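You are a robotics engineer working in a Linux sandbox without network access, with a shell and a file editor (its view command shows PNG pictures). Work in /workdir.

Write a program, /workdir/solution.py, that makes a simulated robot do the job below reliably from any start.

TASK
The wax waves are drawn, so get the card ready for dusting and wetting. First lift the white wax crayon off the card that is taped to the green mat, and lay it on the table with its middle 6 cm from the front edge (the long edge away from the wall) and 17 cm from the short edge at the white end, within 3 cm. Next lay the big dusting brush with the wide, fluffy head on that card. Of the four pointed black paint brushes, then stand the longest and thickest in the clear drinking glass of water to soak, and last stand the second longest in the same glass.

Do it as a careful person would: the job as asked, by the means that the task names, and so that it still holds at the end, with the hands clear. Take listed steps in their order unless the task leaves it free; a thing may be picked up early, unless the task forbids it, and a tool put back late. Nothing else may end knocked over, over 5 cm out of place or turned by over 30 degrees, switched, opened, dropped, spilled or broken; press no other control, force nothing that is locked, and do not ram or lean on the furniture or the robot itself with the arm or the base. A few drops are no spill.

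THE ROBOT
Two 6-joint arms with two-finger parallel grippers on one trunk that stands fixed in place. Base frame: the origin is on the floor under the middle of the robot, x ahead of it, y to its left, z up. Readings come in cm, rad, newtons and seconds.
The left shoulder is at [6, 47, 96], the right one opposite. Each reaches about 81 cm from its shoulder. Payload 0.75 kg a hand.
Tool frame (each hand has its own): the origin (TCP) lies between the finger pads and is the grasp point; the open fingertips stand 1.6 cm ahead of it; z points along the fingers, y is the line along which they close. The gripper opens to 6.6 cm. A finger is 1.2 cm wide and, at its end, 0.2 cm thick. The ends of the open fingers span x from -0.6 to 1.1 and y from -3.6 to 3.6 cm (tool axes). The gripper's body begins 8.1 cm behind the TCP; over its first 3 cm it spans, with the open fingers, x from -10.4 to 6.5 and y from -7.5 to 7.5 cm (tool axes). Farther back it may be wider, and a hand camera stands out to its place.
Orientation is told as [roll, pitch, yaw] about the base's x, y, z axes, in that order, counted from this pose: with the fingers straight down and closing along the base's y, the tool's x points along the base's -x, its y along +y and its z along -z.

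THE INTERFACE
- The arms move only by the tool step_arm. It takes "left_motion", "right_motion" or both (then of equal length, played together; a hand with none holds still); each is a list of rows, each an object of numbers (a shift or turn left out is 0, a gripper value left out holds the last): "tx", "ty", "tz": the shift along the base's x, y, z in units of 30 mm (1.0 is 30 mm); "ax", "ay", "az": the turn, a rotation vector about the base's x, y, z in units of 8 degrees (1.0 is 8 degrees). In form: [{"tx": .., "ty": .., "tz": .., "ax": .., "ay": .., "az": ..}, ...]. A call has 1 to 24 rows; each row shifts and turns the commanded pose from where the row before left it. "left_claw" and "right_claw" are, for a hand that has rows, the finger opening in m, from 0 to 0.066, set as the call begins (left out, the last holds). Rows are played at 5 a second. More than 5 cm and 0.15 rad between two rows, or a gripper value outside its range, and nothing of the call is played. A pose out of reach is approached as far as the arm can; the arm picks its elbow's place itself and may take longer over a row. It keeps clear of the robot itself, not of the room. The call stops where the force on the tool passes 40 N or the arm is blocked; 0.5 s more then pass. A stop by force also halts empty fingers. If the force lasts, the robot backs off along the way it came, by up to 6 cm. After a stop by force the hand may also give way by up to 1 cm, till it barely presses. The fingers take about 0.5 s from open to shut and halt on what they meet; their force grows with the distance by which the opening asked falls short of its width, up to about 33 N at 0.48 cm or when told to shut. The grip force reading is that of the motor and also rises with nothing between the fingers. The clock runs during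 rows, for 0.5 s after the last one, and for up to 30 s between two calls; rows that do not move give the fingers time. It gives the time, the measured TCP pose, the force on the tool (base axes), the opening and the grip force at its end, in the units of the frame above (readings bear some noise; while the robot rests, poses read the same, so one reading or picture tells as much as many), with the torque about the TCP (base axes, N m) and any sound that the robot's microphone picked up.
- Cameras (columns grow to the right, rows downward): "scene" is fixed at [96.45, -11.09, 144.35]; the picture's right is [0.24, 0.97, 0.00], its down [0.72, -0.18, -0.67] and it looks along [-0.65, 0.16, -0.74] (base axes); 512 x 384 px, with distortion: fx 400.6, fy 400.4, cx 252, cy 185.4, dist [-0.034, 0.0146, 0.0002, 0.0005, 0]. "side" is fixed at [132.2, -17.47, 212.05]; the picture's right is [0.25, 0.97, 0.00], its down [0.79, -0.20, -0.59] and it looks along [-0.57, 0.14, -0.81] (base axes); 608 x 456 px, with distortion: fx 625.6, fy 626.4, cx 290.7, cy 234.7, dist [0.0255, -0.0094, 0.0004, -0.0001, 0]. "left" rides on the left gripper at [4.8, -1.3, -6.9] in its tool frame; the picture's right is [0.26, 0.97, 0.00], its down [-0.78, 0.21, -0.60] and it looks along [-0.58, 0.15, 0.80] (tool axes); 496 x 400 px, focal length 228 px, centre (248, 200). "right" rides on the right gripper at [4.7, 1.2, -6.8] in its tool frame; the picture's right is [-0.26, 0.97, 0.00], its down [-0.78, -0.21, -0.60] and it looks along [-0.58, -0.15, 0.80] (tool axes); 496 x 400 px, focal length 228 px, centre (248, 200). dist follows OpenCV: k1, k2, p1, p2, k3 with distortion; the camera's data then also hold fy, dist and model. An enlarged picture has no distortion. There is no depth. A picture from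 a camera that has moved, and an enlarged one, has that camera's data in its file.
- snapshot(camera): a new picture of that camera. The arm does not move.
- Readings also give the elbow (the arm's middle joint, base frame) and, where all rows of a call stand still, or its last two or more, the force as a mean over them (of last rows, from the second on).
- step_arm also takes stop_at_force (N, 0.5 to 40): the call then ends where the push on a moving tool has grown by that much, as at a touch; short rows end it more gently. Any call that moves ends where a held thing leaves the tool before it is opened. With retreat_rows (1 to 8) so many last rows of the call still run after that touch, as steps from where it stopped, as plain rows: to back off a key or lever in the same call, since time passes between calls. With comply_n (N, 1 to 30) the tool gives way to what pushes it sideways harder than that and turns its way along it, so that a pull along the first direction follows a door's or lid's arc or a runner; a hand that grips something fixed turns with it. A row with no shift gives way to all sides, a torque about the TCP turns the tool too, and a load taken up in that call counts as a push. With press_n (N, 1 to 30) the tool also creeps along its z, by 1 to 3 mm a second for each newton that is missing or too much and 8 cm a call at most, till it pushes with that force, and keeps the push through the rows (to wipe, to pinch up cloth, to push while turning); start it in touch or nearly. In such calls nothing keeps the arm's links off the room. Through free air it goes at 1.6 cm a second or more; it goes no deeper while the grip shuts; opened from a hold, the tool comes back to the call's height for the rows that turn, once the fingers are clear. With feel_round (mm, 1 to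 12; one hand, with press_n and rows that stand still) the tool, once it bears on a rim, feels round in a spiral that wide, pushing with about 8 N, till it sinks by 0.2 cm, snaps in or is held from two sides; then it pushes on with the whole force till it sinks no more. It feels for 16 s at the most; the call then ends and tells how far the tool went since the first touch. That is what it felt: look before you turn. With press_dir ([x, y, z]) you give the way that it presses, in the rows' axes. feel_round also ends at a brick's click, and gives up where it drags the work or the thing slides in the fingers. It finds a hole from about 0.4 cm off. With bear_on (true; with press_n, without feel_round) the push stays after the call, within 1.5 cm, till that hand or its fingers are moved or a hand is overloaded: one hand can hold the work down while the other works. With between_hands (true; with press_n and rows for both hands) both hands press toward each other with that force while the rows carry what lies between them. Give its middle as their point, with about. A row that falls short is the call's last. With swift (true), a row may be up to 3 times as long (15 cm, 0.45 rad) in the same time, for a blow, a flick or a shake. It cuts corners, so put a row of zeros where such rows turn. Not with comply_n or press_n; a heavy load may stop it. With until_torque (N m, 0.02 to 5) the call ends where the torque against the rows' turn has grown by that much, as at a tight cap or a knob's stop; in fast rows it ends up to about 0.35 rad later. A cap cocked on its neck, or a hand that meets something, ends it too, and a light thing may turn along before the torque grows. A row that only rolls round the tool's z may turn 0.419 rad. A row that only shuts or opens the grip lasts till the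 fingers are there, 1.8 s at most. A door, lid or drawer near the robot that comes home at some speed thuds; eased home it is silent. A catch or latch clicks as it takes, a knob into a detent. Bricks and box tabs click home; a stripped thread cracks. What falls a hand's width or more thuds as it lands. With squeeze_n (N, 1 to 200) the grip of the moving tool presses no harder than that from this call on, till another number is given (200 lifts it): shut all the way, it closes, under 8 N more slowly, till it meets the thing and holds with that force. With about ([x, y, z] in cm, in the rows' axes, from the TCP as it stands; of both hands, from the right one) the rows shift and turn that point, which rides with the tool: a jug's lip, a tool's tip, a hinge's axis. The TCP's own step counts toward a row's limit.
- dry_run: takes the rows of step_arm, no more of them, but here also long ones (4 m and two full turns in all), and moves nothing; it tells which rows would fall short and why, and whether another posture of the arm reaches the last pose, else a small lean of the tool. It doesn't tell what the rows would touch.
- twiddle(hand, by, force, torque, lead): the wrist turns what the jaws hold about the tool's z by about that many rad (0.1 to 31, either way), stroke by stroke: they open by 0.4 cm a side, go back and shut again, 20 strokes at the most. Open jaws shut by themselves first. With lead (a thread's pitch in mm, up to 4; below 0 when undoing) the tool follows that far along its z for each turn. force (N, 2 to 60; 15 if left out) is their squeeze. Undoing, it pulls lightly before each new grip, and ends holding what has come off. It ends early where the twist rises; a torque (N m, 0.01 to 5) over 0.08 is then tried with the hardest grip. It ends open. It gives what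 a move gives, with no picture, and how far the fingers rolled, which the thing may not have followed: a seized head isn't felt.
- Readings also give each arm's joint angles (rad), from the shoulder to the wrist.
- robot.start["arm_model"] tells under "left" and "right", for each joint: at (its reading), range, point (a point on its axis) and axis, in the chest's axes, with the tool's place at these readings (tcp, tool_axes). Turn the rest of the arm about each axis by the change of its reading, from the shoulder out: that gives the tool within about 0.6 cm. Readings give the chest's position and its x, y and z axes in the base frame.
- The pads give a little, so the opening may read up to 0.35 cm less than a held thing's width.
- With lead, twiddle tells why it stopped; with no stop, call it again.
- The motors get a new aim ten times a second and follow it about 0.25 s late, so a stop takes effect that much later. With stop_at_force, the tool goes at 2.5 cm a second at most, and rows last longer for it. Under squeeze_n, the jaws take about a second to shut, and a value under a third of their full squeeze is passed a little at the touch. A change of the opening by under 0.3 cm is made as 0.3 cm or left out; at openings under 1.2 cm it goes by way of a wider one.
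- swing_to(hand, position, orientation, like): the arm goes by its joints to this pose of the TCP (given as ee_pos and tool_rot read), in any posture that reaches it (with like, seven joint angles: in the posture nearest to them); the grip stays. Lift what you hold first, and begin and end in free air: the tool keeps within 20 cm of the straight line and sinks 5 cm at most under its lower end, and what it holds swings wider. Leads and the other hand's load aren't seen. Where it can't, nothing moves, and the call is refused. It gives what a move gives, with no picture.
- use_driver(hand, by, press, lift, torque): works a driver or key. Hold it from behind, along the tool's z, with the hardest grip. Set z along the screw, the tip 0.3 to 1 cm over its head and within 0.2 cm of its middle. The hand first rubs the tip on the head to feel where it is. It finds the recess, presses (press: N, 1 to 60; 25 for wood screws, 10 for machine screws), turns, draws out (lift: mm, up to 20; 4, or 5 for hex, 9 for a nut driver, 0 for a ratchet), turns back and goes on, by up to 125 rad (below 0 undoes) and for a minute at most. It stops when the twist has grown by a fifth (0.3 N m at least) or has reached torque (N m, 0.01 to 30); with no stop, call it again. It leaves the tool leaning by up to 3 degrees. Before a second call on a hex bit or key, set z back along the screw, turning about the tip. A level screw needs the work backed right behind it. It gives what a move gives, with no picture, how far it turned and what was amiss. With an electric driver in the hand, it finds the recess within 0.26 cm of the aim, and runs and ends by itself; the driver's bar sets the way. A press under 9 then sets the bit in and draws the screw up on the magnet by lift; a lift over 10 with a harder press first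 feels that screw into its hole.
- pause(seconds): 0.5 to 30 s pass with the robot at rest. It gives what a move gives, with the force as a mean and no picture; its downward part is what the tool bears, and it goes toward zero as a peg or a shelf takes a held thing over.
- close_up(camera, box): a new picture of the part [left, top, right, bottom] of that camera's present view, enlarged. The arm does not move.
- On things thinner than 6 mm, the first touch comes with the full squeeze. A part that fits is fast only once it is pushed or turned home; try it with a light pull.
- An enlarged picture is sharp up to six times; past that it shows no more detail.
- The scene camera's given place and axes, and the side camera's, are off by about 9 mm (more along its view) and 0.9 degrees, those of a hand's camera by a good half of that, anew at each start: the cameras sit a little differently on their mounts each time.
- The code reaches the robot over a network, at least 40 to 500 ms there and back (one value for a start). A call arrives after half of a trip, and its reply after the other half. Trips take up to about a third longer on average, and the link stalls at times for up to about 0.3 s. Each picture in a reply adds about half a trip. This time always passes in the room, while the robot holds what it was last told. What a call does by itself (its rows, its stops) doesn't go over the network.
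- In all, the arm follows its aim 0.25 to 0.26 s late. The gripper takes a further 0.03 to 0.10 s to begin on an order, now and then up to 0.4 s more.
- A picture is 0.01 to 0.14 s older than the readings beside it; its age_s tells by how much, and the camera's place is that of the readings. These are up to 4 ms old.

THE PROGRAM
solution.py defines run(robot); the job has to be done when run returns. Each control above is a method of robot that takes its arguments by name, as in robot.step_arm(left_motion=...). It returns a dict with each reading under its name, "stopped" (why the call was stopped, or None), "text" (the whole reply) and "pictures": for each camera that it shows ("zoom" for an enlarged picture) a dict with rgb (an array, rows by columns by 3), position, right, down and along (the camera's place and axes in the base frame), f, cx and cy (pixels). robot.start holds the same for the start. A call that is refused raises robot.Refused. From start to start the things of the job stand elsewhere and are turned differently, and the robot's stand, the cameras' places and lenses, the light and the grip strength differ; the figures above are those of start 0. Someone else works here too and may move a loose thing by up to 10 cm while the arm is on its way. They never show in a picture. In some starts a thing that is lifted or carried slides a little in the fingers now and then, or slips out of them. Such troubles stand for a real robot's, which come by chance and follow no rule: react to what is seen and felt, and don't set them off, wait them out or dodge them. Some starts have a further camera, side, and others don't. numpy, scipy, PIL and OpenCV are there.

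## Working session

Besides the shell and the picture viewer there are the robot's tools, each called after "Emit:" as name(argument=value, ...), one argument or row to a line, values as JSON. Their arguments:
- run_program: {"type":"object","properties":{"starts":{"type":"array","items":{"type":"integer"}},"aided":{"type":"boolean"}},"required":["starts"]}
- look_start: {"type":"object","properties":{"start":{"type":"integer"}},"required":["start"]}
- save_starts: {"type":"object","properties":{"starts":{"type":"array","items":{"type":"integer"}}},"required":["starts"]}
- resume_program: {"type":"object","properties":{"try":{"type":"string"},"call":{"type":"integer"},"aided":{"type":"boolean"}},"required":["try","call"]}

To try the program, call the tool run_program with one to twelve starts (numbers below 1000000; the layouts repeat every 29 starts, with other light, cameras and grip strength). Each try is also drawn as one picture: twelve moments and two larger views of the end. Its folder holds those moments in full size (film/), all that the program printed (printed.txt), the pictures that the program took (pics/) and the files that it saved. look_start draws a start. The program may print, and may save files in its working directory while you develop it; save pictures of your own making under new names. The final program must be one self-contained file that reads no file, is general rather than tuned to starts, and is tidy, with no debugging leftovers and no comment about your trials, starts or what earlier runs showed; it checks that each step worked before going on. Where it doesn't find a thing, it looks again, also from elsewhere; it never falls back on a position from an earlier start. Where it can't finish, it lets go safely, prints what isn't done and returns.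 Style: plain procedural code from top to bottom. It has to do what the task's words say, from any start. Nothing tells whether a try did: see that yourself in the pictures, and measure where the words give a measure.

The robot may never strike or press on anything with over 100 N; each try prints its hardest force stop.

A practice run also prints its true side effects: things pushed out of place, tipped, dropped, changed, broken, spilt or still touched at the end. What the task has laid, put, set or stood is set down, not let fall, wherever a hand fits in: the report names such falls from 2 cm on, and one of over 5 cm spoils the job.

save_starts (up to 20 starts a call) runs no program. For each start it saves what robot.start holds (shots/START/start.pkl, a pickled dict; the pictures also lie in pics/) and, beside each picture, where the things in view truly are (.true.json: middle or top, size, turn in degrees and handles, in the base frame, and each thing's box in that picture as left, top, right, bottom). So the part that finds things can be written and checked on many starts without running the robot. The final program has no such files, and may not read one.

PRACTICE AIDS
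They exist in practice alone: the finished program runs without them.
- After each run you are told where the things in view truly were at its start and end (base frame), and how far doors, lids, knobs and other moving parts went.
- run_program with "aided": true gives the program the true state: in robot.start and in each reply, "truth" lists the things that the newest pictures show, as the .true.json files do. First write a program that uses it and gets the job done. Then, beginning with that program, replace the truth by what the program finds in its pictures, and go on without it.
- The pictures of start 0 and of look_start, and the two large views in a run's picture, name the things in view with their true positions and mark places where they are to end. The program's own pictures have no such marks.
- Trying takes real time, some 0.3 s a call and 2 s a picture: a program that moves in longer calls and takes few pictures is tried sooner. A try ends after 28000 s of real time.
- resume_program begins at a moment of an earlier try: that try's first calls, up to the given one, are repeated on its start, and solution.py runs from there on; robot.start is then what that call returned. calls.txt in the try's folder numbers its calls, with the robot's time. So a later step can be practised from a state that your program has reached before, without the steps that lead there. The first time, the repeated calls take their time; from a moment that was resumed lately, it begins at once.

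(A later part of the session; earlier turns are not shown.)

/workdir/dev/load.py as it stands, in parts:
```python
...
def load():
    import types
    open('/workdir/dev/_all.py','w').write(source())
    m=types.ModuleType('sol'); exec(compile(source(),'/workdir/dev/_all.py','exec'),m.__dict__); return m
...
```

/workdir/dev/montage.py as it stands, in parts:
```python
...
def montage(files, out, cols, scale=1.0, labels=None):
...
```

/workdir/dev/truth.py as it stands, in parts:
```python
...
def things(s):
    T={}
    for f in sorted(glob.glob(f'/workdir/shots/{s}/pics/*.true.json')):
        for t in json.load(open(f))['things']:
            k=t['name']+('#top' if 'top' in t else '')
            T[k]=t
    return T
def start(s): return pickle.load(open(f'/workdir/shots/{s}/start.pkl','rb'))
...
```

```bash
cd /workdir && ls -la . src dev && cat src/10_head.py && cat src/20_arm.py
```

```text
.:
total 36
drwxr-xr-x  8 agent agent 4096 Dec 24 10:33 .
drwxr-xr-x 22 root  root  4096 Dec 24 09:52 ..
drwxr-xr-x  2 agent agent 4096 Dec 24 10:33 dev
drwxr-xr-x  2 agent agent 4096 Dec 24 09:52 pics
drwxr-xr-x  9 agent agent 4096 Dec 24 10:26 runs
drwxr-xr-x 42 agent agent 4096 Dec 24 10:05 shots
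-rw-r--r--  1 agent agent 1606 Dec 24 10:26 solution.py
drwxr-xr-x  2 agent agent 4096 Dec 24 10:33 src
drwxr-xr-x  3 agent agent 4096 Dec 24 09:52 start0

dev:
total 99824
drwxr-xr-x 2 agent agent     4096 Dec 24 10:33 .
drwxr-xr-x 8 agent agent     4096 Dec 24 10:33 ..
-rw-r--r-- 1 agent agent    25536 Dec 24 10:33 _all.py
-rw-r--r-- 1 agent agent      958 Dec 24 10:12 base0.py
-rw-r--r-- 1 agent agent     2047 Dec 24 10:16 boxfit.py
-rw-r--r-- 1 agent agent     2384 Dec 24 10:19 errmodel.py
-rw-r--r-- 1 agent agent      783 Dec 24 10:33 load.py
-rw-r--r-- 1 agent agent  1611268 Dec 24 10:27 m1.png
-rw-r--r-- 1 agent agent   415705 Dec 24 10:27 m2.png
-rw-r--r-- 1 agent agent      883 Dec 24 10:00 montage.py
-rw-r--r-- 1 agent agent     3149 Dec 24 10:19 o3.txt
-rw-r--r-- 1 agent agent     6317 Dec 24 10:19 o31.txt
-rw-r--r-- 1 agent agent      760 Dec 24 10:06 t1.py
-rw-r--r-- 1 agent agent      718 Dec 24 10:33 t_site.py
-rw-r--r-- 1 agent agent 22522384 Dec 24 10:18 tr2.pkl
-rw-r--r-- 1 agent agent  2508898 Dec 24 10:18 tr2.png
-rw-r--r-- 1 agent agent 22549005 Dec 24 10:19 tr3.pkl
-rw-r--r-- 1 agent agent  2601458 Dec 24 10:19 tr3.png
-rw-r--r-- 1 agent agent 22521237 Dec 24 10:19 tr31.pkl
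-rw-r--r-- 1 agent agent  2276088 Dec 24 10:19 tr31.png
-rw-r--r-- 1 agent agent 22549458 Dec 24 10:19 tr32.pkl
-rw-r--r-- 1 agent agent  2550467 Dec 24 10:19 tr32.png
-rw-r--r-- 1 agent agent     5451 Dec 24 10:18 track.py
-rw-r--r-- 1 agent agent      543 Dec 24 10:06 truth.py

src:
total 40
drwxr-xr-x 2 agent agent  4096 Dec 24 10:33 .
drwxr-xr-x 8 agent agent  4096 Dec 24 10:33 ..
-rw-r--r-- 1 agent agent  4555 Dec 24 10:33 10_head.py
-rw-r--r-- 1 agent agent  7263 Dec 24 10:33 20_arm.py
-rw-r--r-- 1 agent agent 13718 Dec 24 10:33 30_cam.py
"""Clear the card, lay the dusting brush on it and stand the two longest paint brushes in the glass.

The program first calibrates its cameras and arms on the edges of the mat and the table. It then
finds the things by matching their known shapes in the pictures, plans each grasp and delivery
with clearance checks, and looks again before every touch and after every step.
Lengths are in cm, angles in rad, and poses are 4 x 4 matrices in the base frame.
"""
from itertools import product
from types import SimpleNamespace

import cv2
import numpy as np
from scipy.ndimage import gaussian_filter1d, map_coordinates
from scipy.spatial.transform import Rotation

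HANDS = ("left", "right")
UP = np.array([0.0, 0.0, 1.0])

# The job.
CRAYON, DUSTER, THICK, MEDIUM = "white crayon", "dusting brush", "longest paint brush", "second longest paint brush"
CRAYON_GOAL = (17.0, 6.0)  # from the short edge, from the front edge
CRAYON_TOLERANCE = 3.0

# Sizes of the furniture and the things.
USUAL_TABLE_HEIGHT = 75.0
WHITE_END = (48.0, 70.0)  # along the front edge, toward the wall
MAT_SIZE, MAT_THICKNESS = (14.9, 19.8), 0.2
CARD_SIZE = (10.8, 14.0)
GLASS = SimpleNamespace(height=9.2, rim=3.85, foot=3.5, wall=0.25, floor=1.2, water=4.9)
STAND_FRONT, STAND_TOP = 17.0, 83.3

# The gripper, in tool axes.
OPEN = 6.6
TIP_Z, TIP_X = 1.6, (-0.1, 1.1)
FINGER_BALLS = np.array([  # x, y outward from the pad, z, radius
    [0.0, 0.1, 1.48, 0.12], [1.0, 0.1, 1.48, 0.12], [-0.2, 0.4, 0.5, 0.33], [1.0, 0.4, 0.5, 0.33],
    [-0.5, 0.7, -0.7, 0.52], [1.0, 0.7, -0.7, 0.52], [-0.9, 1.15, -2.2, 0.85], [1.1, 1.15, -2.2, 0.85],
    [-1.3, 1.6, -4.0, 1.2], [1.6, 1.6, -4.0, 1.2], [-1.5, 1.7, -6.0, 1.25], [1.7, 1.7, -6.0, 1.25]])
RAIL_BALLS = np.array([[x, y, z, 1.0] for x in (-1.3, 1.3) for y in np.linspace(-6.8, 6.8, 9) for z in (-8.6, -10.2)])
BODY_BALLS = np.array([[0, 0, -11, 3.4], [0, 0, -15, 3.2], [0, 0, -20, 3.6], [-5.5, 0, -11, 2.0], [-8.8, 0, -11.4, 3.3],
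                       [3.2, 0, -8.8, 1.5], [5.2, -1.3, -8.1, 1.4], [5.2, 1.3, -8.1, 1.4]])
FINGER_OUTLINE = np.array([[-1.6, 0.45, -2.4], [-0.1, 0.03, 1.6], [1.1, 0.1, 1.6], [1.9, 1.9, -2.4]])

# Where the calibration keeps its numbers: the mat's pose and the table's edges as seen from the mat,
# then for each camera the error of its mount, and for each arm its joint offsets and sag.
SITE = np.arange(8)
ERRORS = {"scene": np.arange(8, 14), "left": np.arange(14, 30), "right": np.arange(30, 46)}
ARM_SPREAD = [0.5] * 3 + [0.008] * 3 + [0.01, 0.03, 0.03, 0.025, 0.04, 0.035] + [0.012, 0.02, 0.03, 0.015]
CALIBRATION_SPREAD = np.array([3, 3, 2, 0.06, 1, 1, 0.03, 0.5] + [0.9] * 3 + [0.015] * 3 + ARM_SPREAD * 2)


# ---------------------------------------------------------------- geometry

def unit(vectors):
    return vectors / np.maximum(np.linalg.norm(vectors, axis=-1, keepdims=True), 1e-9)


def dot(a, b):
    return (a * b).sum(-1)


def heading(angle):
    return np.stack([np.cos(angle), np.sin(angle), np.zeros_like(angle)], -1)


def turn(vectors):
    vectors = np.asarray(vectors, float)
    return Rotation.from_rotvec(vectors.reshape(-1, 3)).as_matrix().reshape(vectors.shape + (3,))


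def turn_about(axis, angle):
    return turn(np.multiply.outer(angle, np.eye(3)[axis]))


def turn_between(start, end):
    return Rotation.from_matrix(end[..., :3, :3] @ np.swapaxes(start[..., :3, :3], -1, -2)).as_rotvec()


def frame(axes, origin):
    pose = np.zeros(np.broadcast_shapes(np.shape(axes)[:-2], np.shape(origin)[:-1]) + (4, 4))
    pose[..., :3, :3], pose[..., :3, 3], pose[..., 3, 3] = axes, origin, 1
    return pose


def nudge(change):
    return frame(turn(change[..., 3:]), change[..., :3])


def shifted(pose, shift):
    return frame(pose[..., :3, :3], pose[..., :3, 3] + shift)


def carry(pose, points):
    """Points given in the pose's own axes, in the base frame."""
    return np.asarray(points) @ np.swapaxes(pose[..., :3, :3], -1, -2) + pose[..., None, :3, 3]


def seen_from(pose, points):
    """Points given in the base frame, in the pose's own axes."""
    return (points - pose[..., None, :3, 3]) @ pose[..., :3, :3]


def grid(*axes):
    """All combinations of the given values, one column for each axis."""
    return np.stack([values.ravel() for values in np.meshgrid(*axes, indexing="ij")], -1).astype(float)


def slopes(function, values, step=1e-4):
    """A vector function's value and its Jacobian."""
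    value = function(values)
    return value, np.stack([(function(values + step * change) - value) / step for change in np.eye(len(values))], -1)


# ---------------------------------------------------------------- the arms

def describe_arm(start, hand):
    """Link lengths, joint ranges and camera mount. The left arm's angles are mirrored to match the right's."""
    model = start["arm_model"][hand]
    joints = [0, 1, 3, 4, 5, 6]
    points = np.array(model["point"])[joints] + start["chest position"]
    shoulder, elbow, wrist = points[1], points[2], points[4]
    signs = np.array([-1, 1, 1, -1, 1, -1] if hand == "left" else [1] * 6)
    ranges = np.sort(np.array(model["range"])[joints] * signs[:, None])
    crank = np.arccos(unit(elbow - shoulder)[2]) - model["at"][1]
    ranges[2, 0] = crank
    return SimpleNamespace(
        joints=joints, signs=signs, ranges=ranges, shoulder=shoulder, crank=crank,
        upper=np.linalg.norm(elbow - shoulder), fore=np.linalg.norm(wrist - elbow),
        hand=np.linalg.norm(np.add(model["tcp"], start["chest position"]) - wrist),
        mount=np.linalg.inv(read_pose(start, hand)) @ given_pose(start["pictures"][hand]))


def read_pose(reading, hand):
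    axes = Rotation.from_euler("xyz", reading[hand + "_tool_rot"]).as_matrix() @ np.diag([-1.0, 1.0, -1.0])
    return frame(axes, reading[hand + "_ee_pos"])


def read_angles(world, hand):
    arm = world.arms[hand]
    return np.array(world.reading[hand + "_joint angles"])[arm.joints] * arm.signs


def arm_chain(arm, angles):
    """The elbow, the wrist and the tool's pose at these joint angles."""
    swing = turn_about(2, angles[..., 0])
    elbow = arm.shoulder + arm.upper * (swing @ turn_about(1, angles[..., 1] + arm.crank))[..., 2]
    forearm = swing @ turn_about(1, angles[..., 1] + angles[..., 2])
    wrist = elbow + arm.fore * forearm[..., 2]
    axes = forearm @ turn_about(2, angles[..., 3]) @ turn_about(1, angles[..., 4]) @ turn_about(2, angles[..., 5])
    return elbow, wrist, frame(axes, wrist + arm.hand * axes[..., 2])


def arm_angles(arm, pose):
    """Joint angles, elbow up, for a tool pose. Out of reach, the arm comes out stretched."""
    reach = pose[..., :3, 3] - arm.hand * pose[..., :3, 2] - arm.shoulder
    distance = np.linalg.norm(reach, axis=-1)
    bend = np.arccos(np.clip((distance ** 2 - arm.upper ** 2 - arm.fore ** 2) / (2 * arm.upper * arm.fore), -1, 1))
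    lift = np.arccos(reach[..., 2] / distance) - np.arctan2(arm.fore * np.sin(bend), arm.upper + arm.fore * np.cos(bend))
    swing = np.arctan2(reach[..., 1], reach[..., 0])
    rest = np.swapaxes(turn_about(2, swing) @ turn_about(1, lift + bend), -1, -2) @ pose[..., :3, :3]
    return np.stack([swing, lift - arm.crank, bend + arm.crank, np.arctan2(rest[..., 1, 2], rest[..., 0, 2]),
                     np.arccos(np.clip(rest[..., 2, 2], -1, 1)), np.arctan2(rest[..., 2, 1], -rest[..., 2, 0])], -1)


def joint_room(arm, angles):
    """How far the joints stay from their stops, from a stretched elbow and from a straight wrist."""
    room = np.minimum(angles - arm.ranges[:, 0], arm.ranges[:, 1] - angles).min(-1)
    return np.minimum(room, angles[..., 4] - 0.1)


def joint_errors(arm, errors, angles):
    """True minus read joint angles: fixed offsets and sag that grows with the hand's lever."""
    elbow, wrist, pose = arm_chain(arm, angles)
    weight = pose[..., :3, 3] - 11 * pose[..., :3, 2]
    outward, forearm = heading(angles[..., 0]), unit(wrist - elbow)
    moment = np.cross(UP, weight - wrist)
    levers = np.stack([dot(weight - arm.shoulder, outward), dot(weight - elbow, outward), dot(moment, forearm),
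                       dot(moment, unit(np.cross(forearm, pose[..., :3, 2])))], -1)
    sag = np.zeros_like(angles)
    sag[..., 1:5] = errors[12:] * levers / 50
    return errors[6:12] + sag


def arm_correction(arm, errors, angles):
    """The motion that takes poses as they are read to where they truly are."""
    true = arm_chain(arm, angles + joint_errors(arm, errors, angles))[2]
    return true @ np.linalg.inv(arm_chain(arm, angles)[2])


def errors_of(world, name):
    return world.calibration[ERRORS[name]]


def tool_pose(world, hand):
    correction = arm_correction(world.arms[hand], errors_of(world, hand), read_angles(world, hand))
    return correction @ read_pose(world.reading, hand)


def opening(world, hand):
    return world.reading[hand + "_gripper_width"]


def finger_balls(width, side):
    return (FINGER_BALLS + [0, width / 2, 0, 0]) * [1, side, 1, 1]


def arm_parts(arm, pose, width):
    """The gripper and the arm as groups of balls (x, y, z, radius), the finger tips first."""
    elbow, wrist, _ = arm_chain(arm, arm_angles(arm, pose))
    parts = [(carry(pose, balls[:, :3]), balls[:, 3])
             for balls in (finger_balls(width, 1), finger_balls(width, -1), RAIL_BALLS, BODY_BALLS[:3], BODY_BALLS[3:5], BODY_BALLS[5:])]
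    for start, end in ((wrist, elbow), (elbow, arm.shoulder)):
        parts.append((start[..., None, :] + np.linspace(0, 0.8, 6)[:, None] * (end - start)[..., None, :], np.full(6, 4.0)))
    return [np.concatenate([centres, np.broadcast_to(radii[:, None], centres.shape[:-1] + (1,))], -1) for centres, radii in parts]


# ---------------------------------------------------------------- moving

def straight_path(arm, start, end, count):
    """Joint angles along a straight line of the tool."""
    share = np.linspace(0, 1, count)[:, None]
    axes = turn(share * turn_between(start, end)) @ start[:3, :3]
    return arm_angles(arm, frame(axes, start[:3, 3] + share * (end - start)[:3, 3]))


def follow(world, hand, path, pace, **options):
    """Play a path of true joint angles, at about `pace` cm a row with a soft start and end."""
    arm = world.arms[hand]
    poses = arm_chain(arm, path)[2]
    steps = np.maximum.reduce([np.linalg.norm(np.diff(poses[:, :3, 3], axis=0), axis=1) / pace,
                               np.linalg.norm(turn_between(poses[:-1], poses[1:]), axis=1) / 0.11,
                               np.abs(np.diff(path, axis=0)).max(1) / 0.15])
    progress = np.r_[0, np.cumsum(steps + 1e-6)]
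    count = int(np.ceil(progress[-1])) + 1
    marks = np.interp(np.arange(count + 1), [0, 1, count - 1, count], [0, 0.5, count - 1.5, count - 1]) if count > 2 else np.arange(3) / 2
    marks = marks / marks[-1] * progress[-1]
    true = np.stack([np.interp(marks, progress, angles) for angles in path.T], -1)
    poses = arm_chain(arm, true - joint_errors(arm, errors_of(world, hand), true))[2]
    moves = np.c_[np.diff(poses[:, :3, 3], axis=0) / 3, turn_between(poses[:-1], poses[1:]) / np.radians(8)]
    rows = [dict(zip(("tx", "ty", "tz", "ax", "ay", "az"), map(float, move))) for move in moves] + [{}]
    for first in range(0, len(rows), 24):
        world.reading = world.robot.step_arm(**{hand + "_motion": rows[first:first + 24]}, **options)
        if world.reading["stopped"]:
            return False
    return True


def slide(world, hand, target, pace=1.2, **options):
    """Move straight from the measured pose, so that the joints' present lag is made up for."""
    return follow(world, hand, straight_path(world.arms[hand], tool_pose(world, hand), target, 20), pace, **options)


def set_opening(world, hand, width, rows=3, **options):
    world.reading = world.robot.step_arm(**{hand + "_motion": [{}] * rows, hand + "_claw": width / 100}, **options)
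```

```bash
cd /workdir && cat src/30_cam.py && cat dev/load.py dev/truth.py dev/montage.py dev/t_site.py
```

```text
# ---------------------------------------------------------------- pictures

def given_pose(picture):
    return frame(np.array([picture["right"], picture["down"], picture["along"]]).T, picture["position"])


def camera_pose(world, view, errors):
    pose = view.given @ nudge(errors[:6])
    return pose if view.camera == "scene" else arm_correction(world.arms[view.camera], errors, view.angles) @ pose


def to_pixels(view, local):
    return view.centre + view.focal * local[..., :2] / np.maximum(local[..., 2:], 1e-3)


def project(view, points):
    return to_pixels(view, (points - view.pose[:3, 3]) @ view.pose[:3, :3])


def pixel_index(view, pixels):
    """Rows and columns; points outside the picture fall on its border, which counts as hidden."""
    height, width = view.hidden.shape
    return np.clip(pixels[..., 1], 0, height - 1).astype(np.intp), np.clip(pixels[..., 0], 0, width - 1).astype(np.intp)


def is_visible(view, points):
    return ~view.hidden[pixel_index(view, project(view, points))]


def colours_at(view, points):
    """The picture's colours at these points, NaN where they are hidden."""
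    index = pixel_index(view, project(view, points))
    return np.where(view.hidden[index][..., None], np.nan, view.rgb[index])


def mask_robot(world, view):
    """Mark the pixels in which the robot's arms and fingers show."""
    hidden = np.ones(view.rgb.shape[:2], np.uint8)
    hidden[1:-1, 1:-1] = 0
    ring = heading(np.linspace(0, 2 * np.pi, 12, endpoint=False))
    for hand in HANDS:
        parts = arm_parts(world.arms[hand], tool_pose(world, hand), opening(world, hand))
        for balls in parts[:2] if hand == view.camera else parts:
            centres = seen_from(view.pose, balls[:, :3])
            across = unit(np.cross(centres, [0.0, 1.0, 0.0]))
            rims = ring[:, :1, None] * across + ring[:, 1:2, None] * unit(np.cross(centres, across))
            points = (centres + rims * (balls[:, 3:] + (0.15 if hand == view.camera else 0.4))).reshape(-1, 3)
            points = points[points[:, 2] > 0.3]
            if len(points):
                cv2.fillConvexPoly(hidden, cv2.convexHull(np.clip(to_pixels(view, points), -2e4, 2e4).astype(np.int32)), 1)
    view.hidden = hidden > 0


def make_view(world, camera, picture):
    view = SimpleNamespace(camera=camera, rgb=picture["rgb"].astype(np.float32), given=given_pose(picture),
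                           focal=picture["f"], centre=np.array([picture["cx"], picture["cy"]]),
                           angles=None if camera == "scene" else read_angles(world, camera))
    view.pose = camera_pose(world, view, errors_of(world, camera))
    mask_robot(world, view)
    return view


def scene_view(world, points=None):
    """A picture of the fixed camera, enlarged round these points."""
    full = world.robot.start["pictures"]["scene"]
    size = np.array(full["rgb"].shape[1::-1])
    low, high = np.zeros(2), size
    if points is not None:
        local = seen_from(given_pose(full) @ nudge(errors_of(world, "scene")), points)
        pixels = [full["cx"], full["cy"]] + full["f"] * local[:, :2] / local[:, 2:]
        span = size * np.clip((np.ptp(pixels, axis=0) / size).max(), 0.2, 1)
        low = np.clip((pixels.min(0) + pixels.max(0) - span) / 2, 0, size - span)
        high = low + span
    reply = world.robot.close_up(camera="scene", box=[int(value) for value in (*low, *high)])
    return make_view(world, "scene", reply["pictures"]["zoom"])


def hand_view(world, hand):
    return make_view(world, hand, world.robot.snapshot(camera=hand)["pictures"][hand])


# ---------------------------------------------------------------- the table and the calibration

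def mat_frame(site):
    return frame(turn_about(2, site[3]), site[:3])


def table_frame(site):
    """Origin at the white end's front corner, x along the front edge, y toward the wall."""
    return mat_frame(site) @ frame(turn_about(2, site[6]), [site[4], site[5], 0])


def on_table(world, *places):
    return carry(table_frame(world.calibration), np.array(places, float))


def find_mat(view):
    """The green mat's middle, at the height at which it has its true size, and its turn."""
    cells = grid(np.arange(10, 110, 0.2), np.arange(-60, 60, 0.2), [USUAL_TABLE_HEIGHT])
    top = cv2.blur(np.nan_to_num(colours_at(view, cells)).reshape(500, 600, 3), (3, 3)) + 10
    green = (top[..., 1] > 1.3 * top[..., 0]) & (top[..., 1] > 0.95 * top[..., 2])
    green = cv2.morphologyEx(green.astype(np.uint8), cv2.MORPH_CLOSE, np.ones((3, 3)))
    for outline in cv2.findContours(green, cv2.RETR_EXTERNAL, cv2.CHAIN_APPROX_SIMPLE)[0]:
        corners = cv2.boxPoints(cv2.minAreaRect(outline))[:, ::-1] * 0.2 + cells[0, :2]
        sides = sorted([corners[1] - corners[0], corners[2] - corners[1]], key=np.linalg.norm)
        scales = np.linalg.norm(sides, axis=1) / MAT_SIZE
        if np.all(np.abs(scales - 1) < 0.2) and abs(scales[0] - scales[1]) < 0.1:
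            eye = view.pose[:3, 3]
            middle = eye + (np.r_[corners.mean(0), USUAL_TABLE_HEIGHT] - eye) / scales.mean()
            return np.r_[middle, np.arctan2(sides[0][1], sides[0][0])]
    return None


def find_site(view):
    """A first estimate of the mat and of the white end's edges round it, or None."""
    mat = find_mat(view)
    if mat is None:
        return None
    ways = heading(np.radians(np.arange(360)))[:, None, None]
    distances = np.arange(6, 55, 0.25)
    points = mat[:3] + distances[:, None, None] * ways + np.linspace(-20, 20, 31)[:, None] * np.cross(UP, ways)
    light = np.log(colours_at(view, points)[..., 2] + 10)
    light[np.all(np.abs(seen_from(mat_frame(mat), points)[..., :2]) < np.add(MAT_SIZE, 0.8) / 2, -1)] = np.nan
    drops = light[:, :-3] - light[:, 3:]
    share = (drops > 0.2).sum(-1) / np.maximum(np.isfinite(drops).sum(-1), 12)
    first = np.argmax(share > 0.5, 1)[:, None] + np.arange(4)
    near = np.take_along_axis(share, np.minimum(first, share.shape[1] - 1), 1)
    strength = near.sum(1) * (share > 0.5).any(1)
    edge = distances[0] + 0.25 * (dot(first, near) / np.maximum(near.sum(1), 1e-9) + 1.5)
    dark, short, front = (np.arange(360) + np.array([[0], [180], [270]])) % 360
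    fits = (np.abs(edge[dark] + edge[short] - WHITE_END[0]) < 4) & (-dot(mat[:3], ways[front, 0, 0]) > edge[front])
    scores = fits * strength[dark] * strength[short] * strength[front]
    best = np.argmax(scores)
    if scores[best] == 0:
        return None
    corner = mat[:3] + edge[short[best]] * ways[short[best], 0, 0] + edge[front[best]] * ways[front[best], 0, 0]
    return np.r_[mat, seen_from(mat_frame(mat), corner[None])[0, :2], np.radians(best) - mat[3], edge[best] + edge[short[best]]]


def edge_marks(start, end, spacing):
    """Pairs of close points along an edge that has its brighter side on the right."""
    start, end = np.array(start, float), np.array(end, float)
    shares = np.linspace(0.06, 0.94, spacing)[:, None, None] + np.array([[0], [1e-3]])
    return start + shares * (end - start)


def site_marks(site, eye):
    """Marks on the mat's outline and on those table edges whose side face is turned away from the eye."""
    marks = []
    corners = np.array([[-1, -1, 0], [1, -1, 0], [1, 1, 0], [-1, 1, 0]]) * np.r_[MAT_SIZE, 0] / 2
    for start, end in zip(corners, np.roll(corners, -1, 0)):
        height = MAT_THICKNESS * (np.cross(end - start, eye[0] - start)[2] > 0)
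        marks.append(carry(mat_frame(site), edge_marks(start + height * UP, end + height * UP, 24)))
    table = table_frame(site)
    marks.append(carry(table, edge_marks([site[7], 34, 0], [site[7], 0, 0], 36)))
    if eye[1][1] > 0:
        marks.append(carry(table, edge_marks([site[7], 0, 0], [0, 0, 0], 50)))
    if eye[1][0] > 0:
        marks.append(carry(table, edge_marks([0, 0, 0], [0, 55, 0], 50)))
    return np.concatenate(marks)


def finger_marks(width):
    outline = FINGER_OUTLINE + [0, width / 2, 0]
    marks = np.concatenate([edge_marks(outline[k], outline[k + 1], count) for k, count in enumerate((10, 4, 10))])
    return np.concatenate([marks, marks[:, ::-1] * [1, -1, 1]])


def mark_pixels(view, marks):
    """Where marks given in the camera's axes show, and the direction toward their brighter side."""
    pixels = to_pixels(view, marks)
    along = unit(pixels[..., 1, :] - pixels[..., 0, :])
    return pixels[..., 0, :], np.stack([-along[..., 1], along[..., 0]], -1)


def nearest_edges(light, pixels, normals, reach):
    """For each mark the strongest rise in brightness within reach, and whether there is a clear one."""
    steps = np.arange(-reach - 2, reach + 2.1, 0.5)
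    line = pixels[:, None] + steps[:, None] * normals[:, None] - 0.5
    profile = map_coordinates(light, [line[..., 1], line[..., 0]], order=1, mode="nearest")
    rise = gaussian_filter1d(profile, 1.5, order=1)[:, 3:-3] / profile.max(1, keepdims=True)
    peak = rise[:, 1:-1].argmax(1)
    before, top, after = np.take_along_axis(rise, peak[:, None] + np.arange(3), 1).T
    offset = steps[peak + 4] + 0.25 * np.clip((before - after) / np.minimum(before - 2 * top + after, -1e-9), -2, 2)
    return pixels + offset[:, None] * normals, (top > 0.03) & (top >= np.maximum(before, after))


def match_marks(view, marks, trials, spread):
    """Fit marks (camera axes) to the picture's edges, from the best of some trial motions on.

    Returns which marks matched, the edge points and the edges' normals.
    """
    light = cv2.GaussianBlur(view.rgb[..., 0] + view.rgb[..., 2] + 20, (0, 0), 0.8)
    blurred = cv2.GaussianBlur(np.log(light), (0, 0), 3)
    gradient = np.stack(np.gradient(blurred)[::-1], -1) * ~view.hidden[..., None]
    pixels, normals = mark_pixels(view, carry(nudge(trials), marks.reshape(-1, 3)).reshape(-1, *marks.shape))
    motion = trials[np.clip(dot(gradient[pixel_index(view, pixels)], normals), -0.03, 0.08).sum(1).argmax()]
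    for reach in (7, 5, 3, 2, 2):
        pixels, normals = mark_pixels(view, carry(nudge(motion), marks))
        found, clear = nearest_edges(light, pixels, normals, reach)
        clear &= ~view.hidden[pixel_index(view, pixels)]
        for _ in range(3):
            misses, jacobian = slopes(lambda m: dot(to_pixels(view, carry(nudge(m), marks[:, 0])) - found, normals), motion)
            weighted = jacobian.T * clear / (1 + (misses / (0.25 * reach)) ** 2)
            motion = motion - np.linalg.solve(weighted @ jacobian + np.diag(spread ** -2.0), weighted @ misses + motion / spread ** 2)
    matched = clear & (np.abs(misses) < 1)
    return matched, found[matched], normals[matched]


def update_calibration(world, used, misses, wobble):
    """Kalman update from pixel misses that depend on some of the calibration and on this picture's own wobble."""
    count = len(world.calibration)
    index = np.r_[used, count + np.arange(6)]
    prior = np.r_[world.calibration, np.zeros(6)]
    certainty = np.zeros((count + 6, count + 6))
    certainty[:count, :count], certainty[count:, count:] = world.certainty, np.diag(wobble ** -2.0)
    estimate = prior.copy()
    for _ in range(3):
        value, jacobian = slopes(misses, estimate[index])
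        posterior = certainty.copy()
        posterior[np.ix_(index, index)] += jacobian.T @ jacobian
        pull = certainty @ (estimate - prior)
        pull[index] += jacobian.T @ value
        estimate -= np.linalg.solve(posterior, pull)
    world.calibration = estimate[:count]
    world.certainty = np.linalg.inv(np.linalg.inv(posterior)[:count, :count])
    return estimate[count:]


def calibrate_on_fingers(world, view):
    """Learn how the hand camera sits on its mount from the outline of the fingers."""
    hand = view.camera
    mount, marks = world.arms[hand].mount, finger_marks(opening(world, hand))
    bare = SimpleNamespace(**{**vars(view), "hidden": np.pad(np.zeros(np.subtract(view.hidden.shape, 2), bool), 1, constant_values=True)})
    shifts = grid(*[np.arange(-1.4, 1.5, 0.2)] * 3, [0], [0], [0])
    local = seen_from(mount @ nudge(errors_of(world, hand)[:6]), marks)
    matched, found, normals = match_marks(bare, local, shifts, np.array([2, 2, 2, 0.008, 0.008, 0.008]))
    if min(half.sum() for half in np.split(matched, 2)) < 14:
        return False
    update_calibration(world, ERRORS[hand][:6], lambda values: dot(
        to_pixels(view, seen_from(mount @ nudge(values[:6]) @ nudge(values[6:]), marks[matched, 0])) - found, normals),
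        np.array([0.05] * 3 + [0.001] * 3))
    return True


def calibrate_on_site(world, view, search=0.0):
    """Fix the view's pose on the edges of the mat and the table, searching that far in angle."""
    site = world.calibration[SITE]
    eye = [seen_from(pose, view.pose[None, :3, 3])[0] for pose in (mat_frame(site), table_frame(site))]
    marks = seen_from(view.pose, site_marks(site, eye))
    expected = ~view.hidden[pixel_index(view, to_pixels(view, marks[:, 0]))]
    turns = grid([0], [0], [0], *[np.arange(-search, search + 0.001, 0.022)] * 3)
    spread = np.array([0.2] * 3 + [0.006] * 3) * (1 + 40 * search)
    matched, found, normals = match_marks(view, marks, turns, spread)
    if matched.sum() < max(30, 0.55 * expected.sum()):
        return False
    wobble = np.array([0.02] * 3 + [0.0003] * 3 if view.camera == "scene" else [0.1] * 3 + [0.003] * 3)

    def misses(values):
        pose = camera_pose(world, view, values[len(SITE):-6]) @ nudge(values[-6:])
        return dot(to_pixels(view, seen_from(pose, site_marks(values, eye)[matched, 0])) - found, normals)

    own = update_calibration(world, np.r_[SITE, ERRORS[view.camera]], misses, wobble)
    view.model_pose = camera_pose(world, view, errors_of(world, view.camera))
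    view.pose = view.model_pose @ nudge(own)
    return True


import glob, sys, pickle, numpy as np
sys.path.insert(0,'/workdir/dev')
def source(): return ''.join(open(f).read() for f in sorted(glob.glob('/workdir/src/*.py')))
def load():
    import types
    open('/workdir/dev/_all.py','w').write(source())
    m=types.ModuleType('sol'); exec(compile(source(),'/workdir/dev/_all.py','exec'),m.__dict__); return m
def bare_world(S,start):
    w=S.SimpleNamespace(robot=None,reading=start,arms={h:S.describe_arm(start,h) for h in S.HANDS},calibration=np.zeros(46),certainty=np.diag(S.CALIBRATION_SPREAD**-2.0))
    return w
def undistort(p):
    import cv2
    K=np.array([[p['f'],0,p['cx']-.5],[0,p['fy'],p['cy']-.5],[0,0,1]]); K2=K.copy(); K2[1,1]=p['f']
    q=dict(p); q['rgb']=cv2.undistort(p['rgb'],K,np.array(p['dist']),None,K2); return q
import json,glob,numpy as np,pickle
def things(s):
    T={}
    for f in sorted(glob.glob(f'/workdir/shots/{s}/pics/*.true.json')):
        for t in json.load(open(f))['things']:
            k=t['name']+('#top' if 'top' in t else '')
            T[k]=t
    return T
def start(s): return pickle.load(open(f'/workdir/shots/{s}/start.pkl','rb'))
def table(T):
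    t=T['front of the craft table#top']
    a=np.radians(t['yaw']); u=np.array([np.cos(a),np.sin(a)]); v=np.array([-u[1],u[0]])
    c=np.array(t['top'][:2])-u*73-v*12
    return c,u,v,t
import sys, cv2, numpy as np
def montage(files, out, cols, scale=1.0, labels=None):
    ims=[]
    for i,f in enumerate(files):
        im=cv2.imread(f) if isinstance(f,str) else f
        if scale!=1: im=cv2.resize(im,None,fx=scale,fy=scale,interpolation=cv2.INTER_AREA if scale<1 else cv2.INTER_CUBIC)
        im=im.copy()
        lab=labels[i] if labels else (f if isinstance(f,str) else str(i))
        cv2.putText(im,str(lab)[-40:],(3,14),cv2.FONT_HERSHEY_SIMPLEX,0.45,(0,255,255),1)
        ims.append(im)
    h=max(i.shape[0] for i in ims); w=max(i.shape[1] for i in ims)
    rows=(len(ims)+cols-1)//cols
    M=np.zeros((rows*h,cols*w,3),np.uint8)
    for k,im in enumerate(ims):
        r,c=divmod(k,cols); M[r*h:r*h+im.shape[0],c*w:c*w+im.shape[1]]=im
    cv2.imwrite(out,M)
if __name__=='__main__':
    montage(sys.argv[4:],sys.argv[1],int(sys.argv[2]),float(sys.argv[3]))
from load import *
import truth, time
S=load()
for s in range(40):
    d=truth.start(s); w=bare_world(S,d)
    if s==0: print(w.arms['left'])
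    t=time.time()
    v=S.make_view(w,'scene',undistort(d['pictures']['scene']))
    site=S.find_site(v)
    if site is None: print(s,'NONE',S.find_mat(v)); continue
    w.calibration[:8]=site
    ok=S.calibrate_on_site(w,v)
    T=S.table_frame(w.calibration); M=S.seen_from(T,w.calibration[None,:3])[0]
    print(s,ok,'corner',np.round(T[:3,3],1),round(np.degrees(np.arctan2(T[1,0],T[0,0])),1),'mat in table',np.round(M[:2],2),'width',round(w.calibration[7],2),'first',np.round(S.seen_from(S.table_frame(site),site[None,:3])[0,:2],1),round(site[2],1),round(time.time()-t,2))
```

View /workdir/start0/pics/000_scene.png

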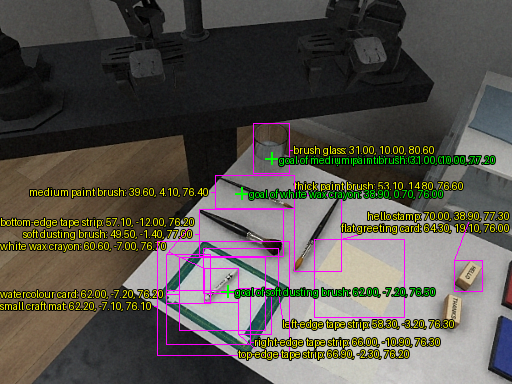

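```bash
cd /workdir && cat dev/base0.py solution.py && ls runs runs/* shots/0 shots/0/pics && python -c "
import sys; sys.path.insert(0,'dev')
import truth
for k,t in truth.things(0).items(): print(k,{a:b for a,b in t.items() if a!='name'})
"
```

```text
import numpy as np, cv2, pickle, time
from scipy.spatial.transform import Rotation as Rot
R0=np.diag([-1.,1.,-1.])
def rotvec(v): return Rot.from_rotvec(v).as_matrix()
def logrot(R): return Rot.from_matrix(R).as_rotvec()
def pose_of(r,h): return np.array(r[h+'_ee_pos']), Rot.from_euler('xyz',r[h+'_tool_rot']).as_matrix()@R0
def tool(yaw,lean=0,az=0):
    R=rotvec([0,0,yaw])@R0
    return rotvec(lean*np.array([np.sin(az),-np.cos(az),0]))@R
def rows_to(p,R,p1,R1,step=2.5,turn=0.12):
    w=logrot(R1@R.T); d=p1-p
    n=int(max(1,np.ceil(np.linalg.norm(d)/step),np.ceil(np.linalg.norm(w)/turn)))
    a=w/n/np.radians(8); t=d/n/3
    return [dict(tx=t[0],ty=t[1],tz=t[2],ax=a[0],ay=a[1],az=a[2]) for _ in range(n)]
def play(robot,h,rows,**k):
    for i in range(0,len(rows),24):
        r=robot.step_arm(**{h+'_motion':[{a:float(b) for a,b in x.items()} for x in rows[i:i+24]]},**k)
        if r['stopped']: print('stopped',r['stopped']); break
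    return r
import numpy as np, cv2, pickle, time
from scipy.spatial.transform import Rotation as Rot
R0=np.diag([-1.,1.,-1.])
def rotvec(v): return Rot.from_rotvec(v).as_matrix()
def logrot(R): return Rot.from_matrix(R).as_rotvec()
def pose_of(r,h): return np.array(r[h+'_ee_pos']), Rot.from_euler('xyz',r[h+'_tool_rot']).as_matrix()@R0
def tool(yaw,lean=0,az=0):
    R=rotvec([0,0,yaw])@R0
    return rotvec(lean*np.array([np.sin(az),-np.cos(az),0]))@R
def rows_to(p,R,p1,R1,step=2.5,turn=0.12):
    w=logrot(R1@R.T); d=p1-p
    n=int(max(1,np.ceil(np.linalg.norm(d)/step),np.ceil(np.linalg.norm(w)/turn)))
    a=w/n/np.radians(8); t=d/n/3
    return [dict(tx=t[0],ty=t[1],tz=t[2],ax=a[0],ay=a[1],az=a[2]) for _ in range(n)]
def play(robot,h,rows,**k):
    for i in range(0,len(rows),24):
        r=robot.step_arm(**{h+'_motion':[{a:float(b) for a,b in x.items()} for x in rows[i:i+24]]},**k)
        if r['stopped']: print('stopped',r['stopped']); break
    return r
def run(robot):
    r=robot.start
    S=r['pictures']['scene']; Rc=np.array([S['right'],S['down'],S['along']]).T
    log={}
    for t in r['truth']:
        if 'centre' in t and t['name'] in ('white wax crayon','soft dusting brush','thick paint brush','medium paint brush','brush glass'):
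            c=(t['centre']-S['position'])@Rc; u=S['cx']+S['f']*c[0]/c[2]; v=S['cy']+S['f']*c[1]/c[2]; k=(max(t['size'])/2+3)*S['f']/c[2]
            s=robot.close_up(camera='scene',box=[int(max(0,u-k)),int(max(0,v-k*.75)),int(min(512,u+k)),int(min(384,v+k*.75))])
            log[t['name']]=(t,s['pictures']['zoom'])
    pickle.dump(log,open('log.pkl','wb'))
runs:
003_start0
004_start2
004_start3
004_start31
004_start32
005_start7
006_start22

runs/003_start0:
calls.txt
film
film.png
log.pkl
pics
printed.txt
solution.py

runs/004_start2:
calls.txt
film
film.png
log.pkl
pics
printed.txt
solution.py

runs/004_start3:
calls.txt
film
film.png
log.pkl
pics
printed.txt
solution.py

runs/004_start31:
calls.txt
film
film.png
log.pkl
pics
printed.txt
solution.py

runs/004_start32:
calls.txt
film
film.png
log.pkl
pics
printed.txt
solution.py

runs/005_start7:
calls.txt
film
film.png
log.pkl
pics
printed.txt
solution.py

runs/006_start22:
calls.txt
film
film.png
log.pkl
pics
printed.txt
solution.py

shots/0:
pics
start.pkl

shots/0/pics:
000_left.json
000_left.png
000_left.true.json
000_right.json
000_right.png
000_right.true.json
000_scene.json
000_scene.png
000_scene.true.json
000_side.json
000_side.png
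000_side.true.json
white wax crayon {'centre': [60.6, -7.0, 76.7], 'size': [8.8, 0.8, 0.8], 'yaw': 124.0, 'tilt': 0, 'foot_top_z': [76.2, 77.1], 'box': [245, 309, 272, 334]}
front of the craft table#top {'top': [85.2, -35.0, 76.0], 'size': [146.0, 24.0], 'yaw': -45.0}
soft dusting brush {'centre': [49.5, -1.4, 77.0], 'size': [19.8, 3.1, 3.1], 'yaw': 45.0, 'tilt': 3, 'foot_top_z': [74.9, 79.2], 'box': [237, 261, 306, 298]}
watercolour card {'centre': [62.0, -7.2, 76.2], 'size': [10.8, 14.0, 0.0], 'yaw': -45.0, 'tilt': 0, 'foot_top_z': [76.2, 76.2], 'box': [226, 301, 292, 355]}
thick paint brush {'centre': [53.1, 14.8, 76.6], 'size': [22.5, 1.1, 1.1], 'yaw': -45.0, 'tilt': 0, 'foot_top_z': [75.9, 77.2], 'box': [314, 245, 357, 310]}
brush glass#top {'top': [31.0, 10.0, 77.2], 'size': [4.9, 4.9], 'yaw': -166.0}
medium paint brush {'centre': [39.6, 4.1, 76.4], 'size': [20.0, 0.9, 0.9], 'yaw': 48.0, 'tilt': 1, 'foot_top_z': [75.9, 77.0], 'box': [249, 229, 316, 257]}
brush glass {'centre': [31.0, 10.0, 80.6], 'size': [8.0, 7.8, 9.2], 'yaw': -166.0, 'tilt': 0, 'foot_top_z': [76.0, 85.2], 'box': [281, 182, 311, 226]}
bottom-edge tape strip {'centre': [57.1, -12.0, 76.2], 'size': [13.8, 1.3, 0.0], 'yaw': -45.0, 'tilt': 0, 'foot_top_z': [76.2, 76.3], 'box': [217, 298, 248, 337]}
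left-edge tape strip {'centre': [58.3, -3.2, 76.3], 'size': [16.5, 1.3, 0.0], 'yaw': -135.0, 'tilt': 0, 'foot_top_z': [76.2, 76.3], 'box': [242, 294, 302, 327]}
flat greeting card {'centre': [64.3, 19.1, 76.0], 'size': [10.8, 14.0, 0.0], 'yaw': -48.0, 'tilt': 0, 'foot_top_z': [76.0, 76.0], 'box': [330, 283, 402, 343]}
small craft mat {'centre': [62.2, -7.1, 76.1], 'size': [14.9, 19.8, 0.2], 'yaw': -45.0, 'tilt': 0, 'foot_top_z': [76.0, 76.2], 'box': [210, 288, 310, 372]}
right-edge tape strip {'centre': [66.0, -10.9, 76.3], 'size': [17.3, 1.3, 0.0], 'yaw': -134.0, 'tilt': 0, 'foot_top_z': [76.2, 76.3], 'box': [216, 327, 281, 364]}
top-edge tape strip {'centre': [66.9, -2.3, 76.2], 'size': [9.9, 1.3, 0.0], 'yaw': -45.0, 'tilt': 0, 'foot_top_z': [76.2, 76.3], 'box': [271, 324, 297, 358]}
hello stamp {'centre': [70.0, 38.9, 77.3], 'size': [5.2, 2.4, 2.7], 'yaw': -57.0, 'tilt': 0, 'foot_top_z': [76.0, 78.7], 'box': [440, 299, 462, 323]}
```

```bash
cd /workdir && python - <<'E'
import sys; sys.path.insert(0,'dev')
import truth, pickle, cv2
from montage import montage
ims=[];labs=[]
for s in (1,2,9,12,35,18):
    d=truth.start(s)
    ims.append(d['pictures']['scene']['rgb'][...,::-1]); labs.append(f'scene {s}')
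montage(ims,'dev/m1.png',3,1.0,labs)
L=pickle.load(open('runs/004_start2/log.pkl','rb'))['log']
ims=[L[i]['pic']['rgb'][...,::-1] for i in (0,3,6,9,17,22)]
montage(ims,'dev/m2.png',3,1.0)
E
```

```text
(no output)
```

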